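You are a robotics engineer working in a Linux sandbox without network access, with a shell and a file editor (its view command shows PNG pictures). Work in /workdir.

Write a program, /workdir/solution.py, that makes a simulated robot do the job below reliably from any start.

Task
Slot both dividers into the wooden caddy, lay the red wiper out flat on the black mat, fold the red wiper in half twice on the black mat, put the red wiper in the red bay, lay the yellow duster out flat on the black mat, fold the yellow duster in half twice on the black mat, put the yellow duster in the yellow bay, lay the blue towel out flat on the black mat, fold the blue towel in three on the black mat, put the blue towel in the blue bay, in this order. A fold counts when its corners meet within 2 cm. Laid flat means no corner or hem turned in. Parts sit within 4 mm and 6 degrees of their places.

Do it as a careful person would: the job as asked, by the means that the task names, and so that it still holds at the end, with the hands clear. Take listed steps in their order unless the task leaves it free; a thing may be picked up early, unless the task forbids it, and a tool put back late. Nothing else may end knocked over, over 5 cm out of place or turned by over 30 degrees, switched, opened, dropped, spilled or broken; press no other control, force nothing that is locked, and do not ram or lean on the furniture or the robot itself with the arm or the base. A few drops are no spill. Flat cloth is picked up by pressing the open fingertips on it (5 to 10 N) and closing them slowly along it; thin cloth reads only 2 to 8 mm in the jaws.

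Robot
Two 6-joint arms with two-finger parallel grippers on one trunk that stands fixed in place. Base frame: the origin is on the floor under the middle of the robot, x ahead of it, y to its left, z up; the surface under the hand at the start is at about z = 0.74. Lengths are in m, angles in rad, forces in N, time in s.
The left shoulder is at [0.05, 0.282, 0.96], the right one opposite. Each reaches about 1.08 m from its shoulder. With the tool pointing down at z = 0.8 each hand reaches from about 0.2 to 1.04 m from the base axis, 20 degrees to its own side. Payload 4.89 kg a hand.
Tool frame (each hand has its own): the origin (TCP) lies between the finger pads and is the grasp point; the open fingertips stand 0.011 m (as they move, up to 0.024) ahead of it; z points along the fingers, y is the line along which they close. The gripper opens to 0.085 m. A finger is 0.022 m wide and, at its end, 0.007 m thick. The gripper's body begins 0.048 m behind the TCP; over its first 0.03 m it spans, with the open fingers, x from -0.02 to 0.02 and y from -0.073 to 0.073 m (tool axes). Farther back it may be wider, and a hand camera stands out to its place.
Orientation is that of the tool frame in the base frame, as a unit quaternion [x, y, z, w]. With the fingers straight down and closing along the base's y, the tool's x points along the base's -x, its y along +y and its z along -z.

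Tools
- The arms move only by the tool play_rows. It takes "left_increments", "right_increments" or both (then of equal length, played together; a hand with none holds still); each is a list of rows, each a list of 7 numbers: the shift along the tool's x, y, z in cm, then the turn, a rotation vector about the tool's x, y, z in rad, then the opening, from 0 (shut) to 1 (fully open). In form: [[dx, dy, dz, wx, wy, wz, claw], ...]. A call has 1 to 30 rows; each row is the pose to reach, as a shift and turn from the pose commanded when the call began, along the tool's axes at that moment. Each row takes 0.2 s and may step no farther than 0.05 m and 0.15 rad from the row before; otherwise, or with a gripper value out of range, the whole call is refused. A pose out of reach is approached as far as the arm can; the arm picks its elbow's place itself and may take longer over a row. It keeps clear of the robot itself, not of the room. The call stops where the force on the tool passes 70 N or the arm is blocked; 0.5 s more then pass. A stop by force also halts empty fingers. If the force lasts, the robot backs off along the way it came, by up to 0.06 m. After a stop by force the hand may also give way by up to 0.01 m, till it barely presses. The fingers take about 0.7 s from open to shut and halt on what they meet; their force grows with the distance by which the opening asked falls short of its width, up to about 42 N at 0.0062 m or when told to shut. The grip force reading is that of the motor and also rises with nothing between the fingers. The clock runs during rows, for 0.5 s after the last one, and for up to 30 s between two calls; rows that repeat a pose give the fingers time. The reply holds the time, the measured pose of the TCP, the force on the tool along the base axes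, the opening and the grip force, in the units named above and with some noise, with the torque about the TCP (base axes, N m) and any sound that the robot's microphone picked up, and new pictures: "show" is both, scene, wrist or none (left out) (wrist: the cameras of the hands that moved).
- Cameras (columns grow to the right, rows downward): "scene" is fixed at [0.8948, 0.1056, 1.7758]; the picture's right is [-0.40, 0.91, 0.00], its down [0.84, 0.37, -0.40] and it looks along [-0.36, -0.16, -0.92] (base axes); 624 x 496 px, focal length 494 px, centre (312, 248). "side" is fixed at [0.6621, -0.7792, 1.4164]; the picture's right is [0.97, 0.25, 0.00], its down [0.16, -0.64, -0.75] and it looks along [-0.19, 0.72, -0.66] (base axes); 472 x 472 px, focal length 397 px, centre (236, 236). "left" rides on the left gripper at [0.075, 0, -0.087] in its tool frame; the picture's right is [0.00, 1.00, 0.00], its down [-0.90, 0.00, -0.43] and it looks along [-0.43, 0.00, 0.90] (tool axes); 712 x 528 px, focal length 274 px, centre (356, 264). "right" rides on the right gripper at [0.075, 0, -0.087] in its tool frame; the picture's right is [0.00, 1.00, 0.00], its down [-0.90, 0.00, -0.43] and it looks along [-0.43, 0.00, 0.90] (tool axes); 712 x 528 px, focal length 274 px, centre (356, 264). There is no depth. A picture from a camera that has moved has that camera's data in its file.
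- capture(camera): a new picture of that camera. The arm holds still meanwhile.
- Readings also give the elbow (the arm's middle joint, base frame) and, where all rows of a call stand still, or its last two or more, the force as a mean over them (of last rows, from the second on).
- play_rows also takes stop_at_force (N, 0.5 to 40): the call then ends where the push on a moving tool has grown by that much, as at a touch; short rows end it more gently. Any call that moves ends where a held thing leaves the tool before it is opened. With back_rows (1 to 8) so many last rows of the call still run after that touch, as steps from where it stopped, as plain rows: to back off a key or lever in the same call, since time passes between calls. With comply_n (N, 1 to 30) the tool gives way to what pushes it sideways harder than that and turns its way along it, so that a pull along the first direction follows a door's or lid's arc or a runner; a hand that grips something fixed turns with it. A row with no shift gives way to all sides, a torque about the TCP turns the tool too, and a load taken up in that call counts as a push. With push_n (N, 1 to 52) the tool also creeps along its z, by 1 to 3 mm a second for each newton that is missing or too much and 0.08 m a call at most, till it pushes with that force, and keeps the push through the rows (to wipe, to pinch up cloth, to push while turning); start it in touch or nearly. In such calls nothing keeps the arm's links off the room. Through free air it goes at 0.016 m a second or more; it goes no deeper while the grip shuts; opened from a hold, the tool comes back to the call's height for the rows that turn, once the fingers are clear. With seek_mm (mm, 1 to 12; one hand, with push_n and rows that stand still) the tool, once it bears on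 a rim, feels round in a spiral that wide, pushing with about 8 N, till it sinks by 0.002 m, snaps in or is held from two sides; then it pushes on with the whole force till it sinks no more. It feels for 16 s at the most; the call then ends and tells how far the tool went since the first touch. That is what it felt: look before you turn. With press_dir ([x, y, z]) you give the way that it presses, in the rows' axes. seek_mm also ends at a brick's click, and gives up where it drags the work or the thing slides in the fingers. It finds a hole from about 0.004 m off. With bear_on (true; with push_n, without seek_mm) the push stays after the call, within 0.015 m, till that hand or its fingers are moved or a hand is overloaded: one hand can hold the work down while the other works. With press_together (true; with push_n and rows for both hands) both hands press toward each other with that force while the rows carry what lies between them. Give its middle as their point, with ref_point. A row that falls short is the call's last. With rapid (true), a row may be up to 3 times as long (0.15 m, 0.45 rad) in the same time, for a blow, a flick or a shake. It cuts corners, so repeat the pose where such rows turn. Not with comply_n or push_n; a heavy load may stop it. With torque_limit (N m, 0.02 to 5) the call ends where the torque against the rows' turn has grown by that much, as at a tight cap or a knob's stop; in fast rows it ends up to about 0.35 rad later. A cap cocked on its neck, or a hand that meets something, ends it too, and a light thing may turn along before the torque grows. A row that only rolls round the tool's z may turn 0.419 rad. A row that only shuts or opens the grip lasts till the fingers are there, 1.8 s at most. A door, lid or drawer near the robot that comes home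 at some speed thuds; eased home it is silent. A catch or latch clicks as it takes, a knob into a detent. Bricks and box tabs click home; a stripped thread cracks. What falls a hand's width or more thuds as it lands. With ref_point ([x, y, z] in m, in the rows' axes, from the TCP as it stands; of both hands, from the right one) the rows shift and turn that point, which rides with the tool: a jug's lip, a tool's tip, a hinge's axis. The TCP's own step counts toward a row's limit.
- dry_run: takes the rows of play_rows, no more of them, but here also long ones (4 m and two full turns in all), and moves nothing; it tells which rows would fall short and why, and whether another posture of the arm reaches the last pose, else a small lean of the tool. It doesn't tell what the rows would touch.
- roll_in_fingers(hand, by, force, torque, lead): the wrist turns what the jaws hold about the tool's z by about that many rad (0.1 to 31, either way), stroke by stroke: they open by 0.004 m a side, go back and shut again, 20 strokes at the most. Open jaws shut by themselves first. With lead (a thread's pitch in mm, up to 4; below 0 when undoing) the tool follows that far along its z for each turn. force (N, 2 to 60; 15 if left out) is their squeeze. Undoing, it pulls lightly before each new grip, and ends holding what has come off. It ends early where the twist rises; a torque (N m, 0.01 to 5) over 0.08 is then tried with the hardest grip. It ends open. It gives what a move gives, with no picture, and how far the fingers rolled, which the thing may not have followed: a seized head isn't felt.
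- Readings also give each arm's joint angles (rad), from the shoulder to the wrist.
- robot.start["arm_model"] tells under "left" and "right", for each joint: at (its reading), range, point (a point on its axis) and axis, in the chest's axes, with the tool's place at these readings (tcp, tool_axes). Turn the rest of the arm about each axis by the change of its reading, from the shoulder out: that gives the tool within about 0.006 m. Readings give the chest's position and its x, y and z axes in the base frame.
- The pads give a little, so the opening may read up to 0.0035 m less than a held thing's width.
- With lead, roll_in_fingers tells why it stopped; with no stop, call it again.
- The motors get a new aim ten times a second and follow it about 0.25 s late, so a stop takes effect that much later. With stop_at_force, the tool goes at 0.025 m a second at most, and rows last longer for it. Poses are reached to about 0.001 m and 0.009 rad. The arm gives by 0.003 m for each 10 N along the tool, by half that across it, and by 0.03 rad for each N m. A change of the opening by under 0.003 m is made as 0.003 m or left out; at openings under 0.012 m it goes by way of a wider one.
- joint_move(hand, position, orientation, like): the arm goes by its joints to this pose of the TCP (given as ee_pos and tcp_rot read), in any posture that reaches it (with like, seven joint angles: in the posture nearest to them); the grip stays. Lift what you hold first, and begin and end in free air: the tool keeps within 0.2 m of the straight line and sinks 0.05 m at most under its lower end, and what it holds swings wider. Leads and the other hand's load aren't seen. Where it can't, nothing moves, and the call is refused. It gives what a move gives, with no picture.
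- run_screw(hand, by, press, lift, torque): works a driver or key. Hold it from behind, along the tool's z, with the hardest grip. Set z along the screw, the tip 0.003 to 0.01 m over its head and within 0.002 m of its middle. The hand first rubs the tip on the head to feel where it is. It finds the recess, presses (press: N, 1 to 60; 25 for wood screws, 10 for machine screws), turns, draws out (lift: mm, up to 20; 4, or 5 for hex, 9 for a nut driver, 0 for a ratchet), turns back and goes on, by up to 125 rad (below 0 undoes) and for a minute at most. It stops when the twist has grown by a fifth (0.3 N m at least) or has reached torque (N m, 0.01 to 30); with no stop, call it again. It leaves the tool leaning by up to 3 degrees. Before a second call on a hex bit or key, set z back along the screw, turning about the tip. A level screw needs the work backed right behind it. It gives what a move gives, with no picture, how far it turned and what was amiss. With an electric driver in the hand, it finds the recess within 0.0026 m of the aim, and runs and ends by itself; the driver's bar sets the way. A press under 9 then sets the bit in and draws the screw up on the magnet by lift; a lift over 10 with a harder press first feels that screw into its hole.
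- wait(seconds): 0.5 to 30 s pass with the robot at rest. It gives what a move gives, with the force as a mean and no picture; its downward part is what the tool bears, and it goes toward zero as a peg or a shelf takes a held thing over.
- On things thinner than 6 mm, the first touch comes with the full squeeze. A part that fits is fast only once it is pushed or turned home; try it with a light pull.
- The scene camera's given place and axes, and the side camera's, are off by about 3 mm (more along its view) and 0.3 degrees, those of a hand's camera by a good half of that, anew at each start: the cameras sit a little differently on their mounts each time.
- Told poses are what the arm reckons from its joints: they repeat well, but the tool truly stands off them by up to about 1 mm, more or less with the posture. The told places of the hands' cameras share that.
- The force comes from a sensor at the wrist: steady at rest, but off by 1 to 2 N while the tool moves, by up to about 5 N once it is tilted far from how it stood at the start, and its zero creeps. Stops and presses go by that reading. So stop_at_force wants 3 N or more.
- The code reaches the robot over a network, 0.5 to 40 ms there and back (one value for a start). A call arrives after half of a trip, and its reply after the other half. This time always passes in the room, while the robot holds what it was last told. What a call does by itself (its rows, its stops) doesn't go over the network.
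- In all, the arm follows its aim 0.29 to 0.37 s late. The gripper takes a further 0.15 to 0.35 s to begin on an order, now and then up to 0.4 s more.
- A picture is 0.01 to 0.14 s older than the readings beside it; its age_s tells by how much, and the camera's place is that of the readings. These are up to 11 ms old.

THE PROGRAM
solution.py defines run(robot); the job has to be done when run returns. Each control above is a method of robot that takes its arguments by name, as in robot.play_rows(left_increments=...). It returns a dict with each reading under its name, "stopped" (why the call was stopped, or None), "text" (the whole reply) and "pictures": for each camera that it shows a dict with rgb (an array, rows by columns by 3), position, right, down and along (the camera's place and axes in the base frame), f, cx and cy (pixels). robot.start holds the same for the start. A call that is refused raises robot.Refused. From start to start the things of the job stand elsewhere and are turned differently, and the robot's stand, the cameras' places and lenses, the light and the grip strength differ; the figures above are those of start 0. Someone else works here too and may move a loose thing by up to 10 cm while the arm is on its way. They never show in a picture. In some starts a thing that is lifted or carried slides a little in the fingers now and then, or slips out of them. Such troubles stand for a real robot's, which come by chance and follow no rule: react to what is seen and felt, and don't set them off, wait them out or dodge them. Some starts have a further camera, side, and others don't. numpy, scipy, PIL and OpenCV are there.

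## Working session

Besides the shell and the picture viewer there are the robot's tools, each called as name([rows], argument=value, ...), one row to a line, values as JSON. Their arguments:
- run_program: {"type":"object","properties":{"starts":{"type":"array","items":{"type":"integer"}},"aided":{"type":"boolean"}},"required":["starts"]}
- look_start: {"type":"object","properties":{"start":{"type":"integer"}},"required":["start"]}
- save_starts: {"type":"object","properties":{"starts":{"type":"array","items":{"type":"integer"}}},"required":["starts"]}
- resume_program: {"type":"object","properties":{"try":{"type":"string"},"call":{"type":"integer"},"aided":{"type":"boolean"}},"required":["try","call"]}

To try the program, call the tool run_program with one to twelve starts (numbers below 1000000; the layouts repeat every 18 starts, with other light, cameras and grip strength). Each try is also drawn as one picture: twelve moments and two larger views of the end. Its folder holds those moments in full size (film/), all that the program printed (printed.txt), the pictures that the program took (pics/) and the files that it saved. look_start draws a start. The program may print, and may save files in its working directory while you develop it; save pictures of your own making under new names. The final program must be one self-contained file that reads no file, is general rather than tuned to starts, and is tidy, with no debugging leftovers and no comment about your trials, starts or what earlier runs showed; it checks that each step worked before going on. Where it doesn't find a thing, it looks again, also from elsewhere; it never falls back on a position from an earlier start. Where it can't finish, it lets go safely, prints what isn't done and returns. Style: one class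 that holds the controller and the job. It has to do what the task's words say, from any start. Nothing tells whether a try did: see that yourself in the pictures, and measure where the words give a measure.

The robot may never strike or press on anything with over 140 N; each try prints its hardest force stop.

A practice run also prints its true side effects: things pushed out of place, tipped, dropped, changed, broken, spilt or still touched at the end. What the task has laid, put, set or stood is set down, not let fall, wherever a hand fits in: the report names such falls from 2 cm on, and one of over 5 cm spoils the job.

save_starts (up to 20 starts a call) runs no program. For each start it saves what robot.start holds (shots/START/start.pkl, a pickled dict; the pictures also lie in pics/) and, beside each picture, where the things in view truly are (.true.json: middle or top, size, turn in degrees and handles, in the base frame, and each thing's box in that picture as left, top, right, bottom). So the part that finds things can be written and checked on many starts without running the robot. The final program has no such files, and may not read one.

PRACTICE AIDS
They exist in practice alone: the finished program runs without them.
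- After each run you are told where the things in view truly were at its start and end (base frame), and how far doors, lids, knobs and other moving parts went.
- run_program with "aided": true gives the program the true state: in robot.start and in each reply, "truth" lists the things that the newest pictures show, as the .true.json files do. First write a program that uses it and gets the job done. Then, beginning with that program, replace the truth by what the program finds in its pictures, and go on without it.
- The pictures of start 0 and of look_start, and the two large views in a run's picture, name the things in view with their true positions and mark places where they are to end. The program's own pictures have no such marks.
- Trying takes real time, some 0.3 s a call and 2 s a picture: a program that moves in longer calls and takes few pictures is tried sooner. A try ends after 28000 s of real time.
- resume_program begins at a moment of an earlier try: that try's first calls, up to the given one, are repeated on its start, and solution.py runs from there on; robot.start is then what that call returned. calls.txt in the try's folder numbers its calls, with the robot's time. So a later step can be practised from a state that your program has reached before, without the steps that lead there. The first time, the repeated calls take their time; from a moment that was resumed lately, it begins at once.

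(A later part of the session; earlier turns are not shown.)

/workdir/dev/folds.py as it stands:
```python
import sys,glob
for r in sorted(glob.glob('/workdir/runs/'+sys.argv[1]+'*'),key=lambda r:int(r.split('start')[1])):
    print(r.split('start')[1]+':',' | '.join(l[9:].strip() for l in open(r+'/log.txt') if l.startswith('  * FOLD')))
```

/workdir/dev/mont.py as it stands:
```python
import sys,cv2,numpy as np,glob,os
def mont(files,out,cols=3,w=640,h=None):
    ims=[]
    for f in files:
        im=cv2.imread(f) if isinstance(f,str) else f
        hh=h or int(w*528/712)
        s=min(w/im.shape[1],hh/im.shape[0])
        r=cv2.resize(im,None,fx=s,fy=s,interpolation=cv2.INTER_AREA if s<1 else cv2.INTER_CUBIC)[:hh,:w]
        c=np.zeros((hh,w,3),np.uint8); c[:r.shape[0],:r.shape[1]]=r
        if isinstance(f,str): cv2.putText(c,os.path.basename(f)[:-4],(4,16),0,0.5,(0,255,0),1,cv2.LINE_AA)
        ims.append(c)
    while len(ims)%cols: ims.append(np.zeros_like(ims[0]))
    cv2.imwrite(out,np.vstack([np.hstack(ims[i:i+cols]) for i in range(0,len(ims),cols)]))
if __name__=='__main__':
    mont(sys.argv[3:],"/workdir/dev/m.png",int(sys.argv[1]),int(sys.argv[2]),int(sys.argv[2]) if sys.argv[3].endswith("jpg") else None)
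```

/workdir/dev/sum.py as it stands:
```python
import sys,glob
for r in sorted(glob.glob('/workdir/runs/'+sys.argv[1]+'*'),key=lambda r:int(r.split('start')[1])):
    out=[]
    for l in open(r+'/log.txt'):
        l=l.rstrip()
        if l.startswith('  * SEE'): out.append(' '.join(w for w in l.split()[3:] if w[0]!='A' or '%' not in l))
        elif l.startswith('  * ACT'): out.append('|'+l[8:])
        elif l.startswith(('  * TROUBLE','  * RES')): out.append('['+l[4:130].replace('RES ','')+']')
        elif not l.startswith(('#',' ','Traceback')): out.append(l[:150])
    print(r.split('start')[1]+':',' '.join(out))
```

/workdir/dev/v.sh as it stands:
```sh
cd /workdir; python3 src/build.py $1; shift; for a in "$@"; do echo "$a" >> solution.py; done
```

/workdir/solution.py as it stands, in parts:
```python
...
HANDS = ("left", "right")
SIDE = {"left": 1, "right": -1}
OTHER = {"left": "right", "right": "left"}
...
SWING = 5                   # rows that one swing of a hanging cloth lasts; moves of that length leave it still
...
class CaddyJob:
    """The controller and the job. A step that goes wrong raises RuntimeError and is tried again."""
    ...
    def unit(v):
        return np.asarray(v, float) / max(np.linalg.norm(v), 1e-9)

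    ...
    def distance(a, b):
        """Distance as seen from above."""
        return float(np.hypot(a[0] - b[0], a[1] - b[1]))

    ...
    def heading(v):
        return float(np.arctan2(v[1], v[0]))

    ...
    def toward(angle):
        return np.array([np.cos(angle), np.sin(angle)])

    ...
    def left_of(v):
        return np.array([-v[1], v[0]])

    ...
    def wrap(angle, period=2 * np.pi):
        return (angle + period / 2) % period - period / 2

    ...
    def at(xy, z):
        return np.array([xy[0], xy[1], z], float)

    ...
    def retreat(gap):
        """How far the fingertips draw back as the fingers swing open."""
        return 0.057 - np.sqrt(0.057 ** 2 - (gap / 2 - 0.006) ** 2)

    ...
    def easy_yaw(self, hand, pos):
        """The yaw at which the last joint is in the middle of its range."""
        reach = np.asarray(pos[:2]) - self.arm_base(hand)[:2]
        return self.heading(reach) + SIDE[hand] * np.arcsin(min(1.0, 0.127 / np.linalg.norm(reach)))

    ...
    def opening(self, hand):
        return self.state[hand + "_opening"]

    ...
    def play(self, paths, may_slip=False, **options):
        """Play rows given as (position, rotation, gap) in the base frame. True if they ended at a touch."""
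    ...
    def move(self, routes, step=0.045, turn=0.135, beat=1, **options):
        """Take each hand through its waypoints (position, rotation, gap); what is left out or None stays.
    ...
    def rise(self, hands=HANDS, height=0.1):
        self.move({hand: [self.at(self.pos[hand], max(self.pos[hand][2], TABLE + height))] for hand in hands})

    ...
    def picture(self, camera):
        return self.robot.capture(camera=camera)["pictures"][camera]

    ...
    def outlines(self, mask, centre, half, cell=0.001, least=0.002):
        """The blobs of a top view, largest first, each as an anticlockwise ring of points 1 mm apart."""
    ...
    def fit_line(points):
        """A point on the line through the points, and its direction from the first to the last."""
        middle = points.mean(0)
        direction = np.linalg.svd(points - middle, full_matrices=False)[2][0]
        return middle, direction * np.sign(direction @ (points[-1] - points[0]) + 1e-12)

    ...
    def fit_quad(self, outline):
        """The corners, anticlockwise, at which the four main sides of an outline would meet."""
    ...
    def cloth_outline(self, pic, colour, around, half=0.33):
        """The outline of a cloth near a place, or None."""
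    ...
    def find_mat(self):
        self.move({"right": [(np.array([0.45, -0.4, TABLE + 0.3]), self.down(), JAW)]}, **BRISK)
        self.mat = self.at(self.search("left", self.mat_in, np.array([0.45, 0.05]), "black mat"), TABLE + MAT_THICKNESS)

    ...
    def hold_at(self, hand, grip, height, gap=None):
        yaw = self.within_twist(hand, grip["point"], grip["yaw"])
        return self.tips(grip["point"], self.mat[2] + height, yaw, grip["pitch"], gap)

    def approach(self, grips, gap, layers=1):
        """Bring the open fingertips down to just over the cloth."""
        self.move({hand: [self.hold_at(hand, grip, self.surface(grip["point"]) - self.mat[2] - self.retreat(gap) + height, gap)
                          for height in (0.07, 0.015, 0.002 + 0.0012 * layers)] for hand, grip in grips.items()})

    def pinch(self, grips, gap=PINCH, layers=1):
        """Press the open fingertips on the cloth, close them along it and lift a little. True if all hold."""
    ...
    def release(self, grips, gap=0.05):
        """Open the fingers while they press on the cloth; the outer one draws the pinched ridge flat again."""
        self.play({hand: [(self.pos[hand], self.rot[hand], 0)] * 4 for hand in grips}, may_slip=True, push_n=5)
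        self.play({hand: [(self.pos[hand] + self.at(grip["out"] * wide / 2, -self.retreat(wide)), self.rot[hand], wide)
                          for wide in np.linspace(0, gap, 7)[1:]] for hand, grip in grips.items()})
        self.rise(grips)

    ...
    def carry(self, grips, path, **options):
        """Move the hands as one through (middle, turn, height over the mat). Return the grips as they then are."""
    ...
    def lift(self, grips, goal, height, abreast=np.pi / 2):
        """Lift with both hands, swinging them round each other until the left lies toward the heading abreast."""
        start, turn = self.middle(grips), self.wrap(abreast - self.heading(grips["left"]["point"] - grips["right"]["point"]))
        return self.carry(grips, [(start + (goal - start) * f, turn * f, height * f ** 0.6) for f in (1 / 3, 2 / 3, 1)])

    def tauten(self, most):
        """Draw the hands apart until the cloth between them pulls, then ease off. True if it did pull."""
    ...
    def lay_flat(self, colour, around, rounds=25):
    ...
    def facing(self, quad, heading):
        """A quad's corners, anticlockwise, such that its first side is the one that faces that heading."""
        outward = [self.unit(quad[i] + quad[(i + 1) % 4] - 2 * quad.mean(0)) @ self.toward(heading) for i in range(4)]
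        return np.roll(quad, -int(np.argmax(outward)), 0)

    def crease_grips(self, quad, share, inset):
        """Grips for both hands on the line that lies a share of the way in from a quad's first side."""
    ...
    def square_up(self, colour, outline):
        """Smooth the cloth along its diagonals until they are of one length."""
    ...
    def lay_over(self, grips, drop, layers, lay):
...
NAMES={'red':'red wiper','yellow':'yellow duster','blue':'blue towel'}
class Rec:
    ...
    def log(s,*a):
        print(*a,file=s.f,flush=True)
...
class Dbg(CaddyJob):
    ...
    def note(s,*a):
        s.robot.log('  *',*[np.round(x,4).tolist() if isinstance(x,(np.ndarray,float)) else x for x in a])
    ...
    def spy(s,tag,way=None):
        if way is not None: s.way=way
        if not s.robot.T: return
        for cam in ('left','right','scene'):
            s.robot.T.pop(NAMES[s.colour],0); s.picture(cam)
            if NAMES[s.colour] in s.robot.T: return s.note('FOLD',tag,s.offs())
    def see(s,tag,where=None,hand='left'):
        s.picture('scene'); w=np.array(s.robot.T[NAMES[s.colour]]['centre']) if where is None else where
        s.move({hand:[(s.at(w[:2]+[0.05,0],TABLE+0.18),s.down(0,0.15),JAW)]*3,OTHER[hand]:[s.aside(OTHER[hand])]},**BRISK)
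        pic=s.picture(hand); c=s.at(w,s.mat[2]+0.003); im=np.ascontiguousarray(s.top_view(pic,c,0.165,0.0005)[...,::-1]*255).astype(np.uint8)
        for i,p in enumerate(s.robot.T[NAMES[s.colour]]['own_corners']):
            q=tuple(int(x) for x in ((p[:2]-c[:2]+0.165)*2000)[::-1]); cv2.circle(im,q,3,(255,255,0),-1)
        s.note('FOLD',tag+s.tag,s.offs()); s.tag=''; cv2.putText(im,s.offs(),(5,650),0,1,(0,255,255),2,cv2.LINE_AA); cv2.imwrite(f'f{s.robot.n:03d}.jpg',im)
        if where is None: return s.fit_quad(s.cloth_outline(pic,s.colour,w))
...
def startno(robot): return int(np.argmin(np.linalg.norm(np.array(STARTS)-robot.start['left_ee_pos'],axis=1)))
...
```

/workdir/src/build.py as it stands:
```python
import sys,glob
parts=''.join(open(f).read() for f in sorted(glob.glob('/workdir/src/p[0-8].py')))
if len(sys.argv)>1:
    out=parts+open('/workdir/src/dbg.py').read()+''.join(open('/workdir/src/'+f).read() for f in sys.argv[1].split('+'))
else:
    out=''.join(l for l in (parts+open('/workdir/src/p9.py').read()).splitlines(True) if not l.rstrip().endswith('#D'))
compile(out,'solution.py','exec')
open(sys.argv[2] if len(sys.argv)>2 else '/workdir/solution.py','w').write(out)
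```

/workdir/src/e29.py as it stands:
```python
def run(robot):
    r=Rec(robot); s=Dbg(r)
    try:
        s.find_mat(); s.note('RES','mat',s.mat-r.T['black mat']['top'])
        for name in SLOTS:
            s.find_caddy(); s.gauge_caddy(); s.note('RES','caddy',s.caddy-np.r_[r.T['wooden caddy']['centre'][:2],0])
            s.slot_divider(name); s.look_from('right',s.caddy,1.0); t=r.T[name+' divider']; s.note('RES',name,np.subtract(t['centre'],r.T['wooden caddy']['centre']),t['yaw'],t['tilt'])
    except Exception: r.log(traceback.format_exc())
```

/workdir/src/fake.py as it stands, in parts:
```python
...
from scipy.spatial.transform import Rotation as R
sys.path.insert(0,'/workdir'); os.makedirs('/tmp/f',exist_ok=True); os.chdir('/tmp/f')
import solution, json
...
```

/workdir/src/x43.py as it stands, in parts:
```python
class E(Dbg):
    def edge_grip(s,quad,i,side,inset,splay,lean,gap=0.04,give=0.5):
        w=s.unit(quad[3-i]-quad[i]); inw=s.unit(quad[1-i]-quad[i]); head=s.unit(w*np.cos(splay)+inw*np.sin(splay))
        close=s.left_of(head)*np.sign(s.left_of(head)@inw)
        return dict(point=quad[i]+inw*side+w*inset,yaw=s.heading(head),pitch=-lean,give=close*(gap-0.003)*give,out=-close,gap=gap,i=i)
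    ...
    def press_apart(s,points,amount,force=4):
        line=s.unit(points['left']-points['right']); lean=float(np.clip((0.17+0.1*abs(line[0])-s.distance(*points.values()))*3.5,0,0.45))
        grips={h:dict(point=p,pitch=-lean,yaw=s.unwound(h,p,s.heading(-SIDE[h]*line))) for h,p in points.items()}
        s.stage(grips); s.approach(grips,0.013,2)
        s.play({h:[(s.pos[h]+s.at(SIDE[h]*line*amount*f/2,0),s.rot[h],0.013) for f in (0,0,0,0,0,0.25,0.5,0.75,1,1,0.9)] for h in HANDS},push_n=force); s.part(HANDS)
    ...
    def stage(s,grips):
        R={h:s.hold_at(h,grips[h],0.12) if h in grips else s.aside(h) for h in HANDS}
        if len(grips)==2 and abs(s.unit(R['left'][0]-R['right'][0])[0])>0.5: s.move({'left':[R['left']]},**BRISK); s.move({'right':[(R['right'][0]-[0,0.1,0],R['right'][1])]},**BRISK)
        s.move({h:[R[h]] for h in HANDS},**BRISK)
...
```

```bash
cd /workdir && cat > dev/last.sh <<'E'
cd /workdir; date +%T; R=$(ls runs | grep '^[0-9]' | cut -c1-3 | sort -u | tail -$1); for n in $R; do echo $n $(python3 dev/folds.py $n | sed "s/.*$5//") $(python3 dev/sum.py $n | grep -o '[A-Za-z]*Error.*'); done
python3 - "$2" "$3" "${4:-0}" $R <<'P'
import sys,glob
sys.path.insert(0,'/workdir/dev')
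from mont import mont
mont([f for n in sys.argv[4:] for f in sorted(glob.glob(f'/workdir/runs/{n}*/f[0-9]*.jpg'))[int(sys.argv[3]):]],'/workdir/dev/m.png',int(sys.argv[1]),int(sys.argv[2]),int(sys.argv[2]))
P
E
sed -i 's/sed "s\/.\*$5\/\/"/sed "s\/.*${5:-^^}\/\/"/' dev/last.sh; sh dev/last.sh 4 6 300 2 '| str'
```

```text
09:40:04
062 01:18,-3 32:1,-12 h23 | up o2.4 01:-25,32 32:11,0 h29 | apex 01:90,45 32:8,0 | [[103,107,1],[41,-2,59],[82,-73,9],[83,-83,1]] | held 01:-42,62 32:11,0 h45 | f2 01:-46,56 32:11,0 h43
063 01:-13,17 32:-31,9 h23 | up o1.7 01:-20,-10 32:-3,-31 h32 | apex 01:-2,-10 32:-120,-30 | [[85,-76,3],[98,-94,1],[79,131,1],[45,-24,83]] | held 01:-20,-10 32:79,-51 h51 | f2 01:-20,-10 32:68,-70 h31
064 8: hem s241 b25 a57 e5 | hem s239 b24 a59 e6 | hem s242 b24 a60 e5 TypeError: 'NoneType' object is not subscriptable
065 01:-4,17 32:-20,-10 h16 RuntimeError: stopped in row 11 (left hand): the force on the tool passed its limit at 86 N (the readings are from after the stop); the commanded pose
```

View /workdir/dev/m.png

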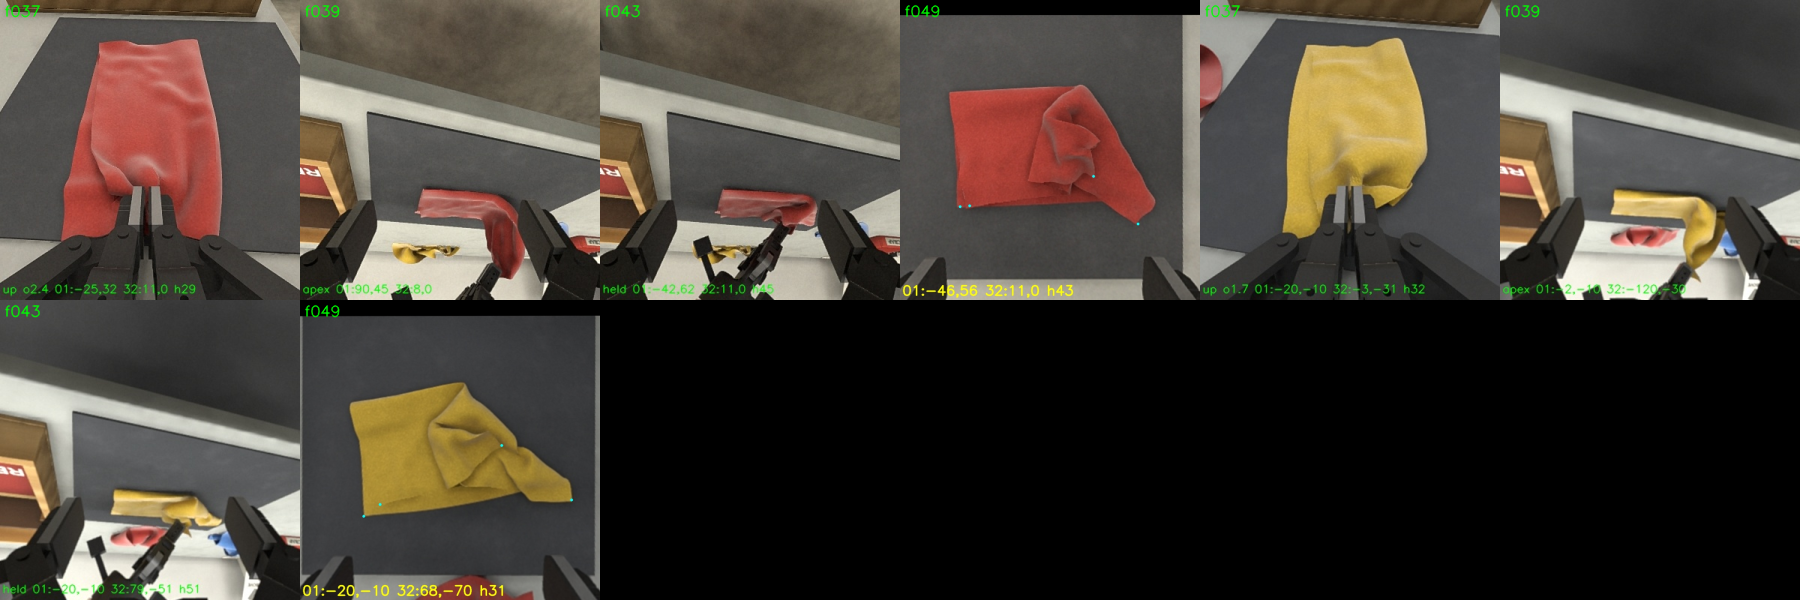

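```bash
cd /workdir
cat > src/x66.py <<'E'
class E2(E):
    fgap=0.046
    def lower_hem(s,colour,out,log=True):
        o=s.cloth_outline(s.picture('right'),colour,s.mat); t=s.left_of(out)
        i,j=(np.argmax(o@(out+0.6*k*t)) for k in (1,-1)); ends=[o[i],o[j]]; hem=np.roll(o,-j,0)[:(i-j)%len(o)+1]
        p,t=s.fit_line(hem); span=s.distance(*ends); b=np.abs((hem-p)@s.left_of(t)).max()
        s.note('FOLD',f'hem s{span*1000:.0f} b{b*1000:.0f} a{(p-s.mat[:2])@out*1000:.0f}')
        return p,t,span>0.233 and b<0.012
    def hangfold(s,q):
        q=s.facing(q,0); grips={}; out=s.toward(0.12)
        for h,i in zip(HANDS,(1,0)):
            g=s.edge_grip(q,i,0.042,0.016,0,0); g['yaw']=s.wrap(g['yaw'],np.pi)+np.pi*(h=='right'); grips[h]=g
        s.stage(grips); assert s.pinch(grips)
        P=lambda a:s.mat[:2]+out*a+[0,0.005]
        grips=s.lift(grips,P(0.17),0.26,s.heading(out)+np.pi/2); s.tauten(0.04)
        for n in range(3):
            s.carry(grips,[(P(0.17),0,z) for z in (0.26,0.225)[n==0:]],beat=SWING)
            s.carry(grips,[(P(a),0,z) for a,z in ((0.1,0.195),(-0.03,0.115))],step=0.035)
            mid,t,ok=s.lower_hem(s.colour,out)
            if ok: break
        for path in (((0.05,0.06),(0.032,0.035)),((0.02,0.022),)):
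            o=-s.left_of(t); turn=s.wrap(s.heading(t)-s.heading(s.pos['left']-s.pos['right']))
            grips=s.carry(grips,[(mid-o*back,turn,z) for back,z in path],step=0.025)
            if len(path)>1: p,t,_=s.lower_hem(s.colour,o); mid=p+t*((mid-p)@t)
        s.move({h:[s.hold_at(h,dict(g,point=g['point']+o*0.009-g['out']*0.012),0.006)] for h,g in grips.items()},step=0.012)
        s.play({h:[(s.pos[h],s.rot[h],0)]*4 for h in grips},may_slip=True,push_n=5)
        s.play({h:[(s.pos[h]+s.at(g['out']*w*0.7,-s.retreat(w)),s.rot[h],w) for w in np.linspace(0,0.062,8)[1:]] for h,g in grips.items()}); s.rise(grips)
        return s.see('f1')
    def iron1(s,q):
        k=s.facing(q,0); o=s.unit(k[0]-k[3])
        s.press_apart({h:k[i]+s.unit(k[1-i]-k[i])*0.028-o*0.02 for h,i in zip(HANDS,(1,0))},0.04); return s.see('str')
    def ridge2(s,q):
        grips=s.crease_grips(s.facing(q,np.pi/2),0.5,0.02)
        if grips['left']['point'][0]<grips['right']['point'][0]: grips={h:grips[OTHER[h]] for h in HANDS}
        for h,g in grips.items(): g['yaw']=s.wrap(g['yaw']+SIDE[h]*np.pi/2)-SIDE[h]*np.pi/2
        s.stage(grips); assert s.pinch(grips,s.fgap,2)
        s.lay_over(grips,0.128,2,np.pi); return s.see('f2')
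    def hop(s,q,kind):
        q=s.facing(q,0); c=q[1]; u,v=s.unit(q[2]-c),s.unit(q[0]-c); h='right'
        p,close,gap,force={'A':(c+u*0.06+v*0.045,u,0.075,14),'B':(c+u*0.045+v*0.06,v,0.075,14),'C':(c+(u+v)*0.028,s.unit(u-v),0.06,10)}[kind]
        g=dict(point=p,yaw=s.easy_yaw(h,p)+s.wrap(s.heading(close)+np.pi/2-s.easy_yaw(h,p),np.pi),pitch=0.0,out=np.zeros(2)); grips={h:g}
        s.stage(grips); s.approach(grips,gap,4)
        s.play({h:[(s.pos[h],s.rot[h],gap*f) for f in (1,1,1,1,1,0.5,0,0)]},push_n=force); s.tag+=f' o{s.opening(h)*1000:.1f}'
        d=s.unit(u+v)*(kind=='C')
        s.carry(grips,[(p,0,0.17),(p+d*0.14,0,0.15)],step=0.03,may_slip=True); s.spy('up')
        s.carry(grips,[(p+d*0.02,0,0.03),(p,0,0.01)],step=0.03,may_slip=True); s.release(grips,0.083 if kind!='C' else 0.05)
        return s.see('hop'+kind)
    def lies_flat(s,o):
        r=CaddyJob.lies_flat(s,o); return r or s.robot.T[NAMES[s.colour]]['lies_open']>=0.955
def run(robot):
    k=startno(robot); r=Rec(robot); s=E2(r); s.colour=colour=['red','yellow'][k%2]
    try:
        s.find_mat(); s.picture('scene')
        o=s.lay_flat(colour,np.array(r.T[NAMES[colour]]['centre'])[:2],5); s.note('RES',int(r.clock)); assert o is not None
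        q=s.ridge2(s.iron1(s.hangfold(s.square_up(colour,o))))
        for kind in ('ABC','BCA','CAB')[k%3]: q=s.hop(q,kind)
    except Exception: r.log(traceback.format_exc())
E
sh dev/v.sh x43.py+x66.py; cat > /tmp/t.py <<'E'
import re
s=open('/workdir/solution.py').read().replace("o=s.lay_flat(colour,np.array(r.T[NAMES[colour]]['centre'])[:2],5)","s.mat=np.array([.512,.125,.744]); o=SQ(s); s.cloth_outline=lambda *a:SQ(s); s.see=lambda *a:s.fit_quad(SQ(s)); s.spy=lambda *a:0").replace("s.find_mat(); ","")
s+='''
def SQ(s):
    m=np.zeros((661,661),bool); m[202:458,202:458]=1; return s.outlines(m,s.mat,0.33)[0]
'''
open('/tmp/solution.py','w').write(s)
E
python3 /tmp/t.py; sed "s#sys.path.insert(0,'/workdir')#sys.path.insert(0,'/tmp')#" src/fake.py > /tmp/fake.py; python3 /tmp/fake.py 030_start8; tail -2 /tmp/f/log.txt
```

```text
030_start8 

#57 85.4  | R [0.594,0.192,0.7656] F[0.0,0.0,0.0] o83.0 TXT 
#58 86.3  | R [0.594,0.192,0.84] F[0.0,0.0,0.0] o83.0 TXT 
```

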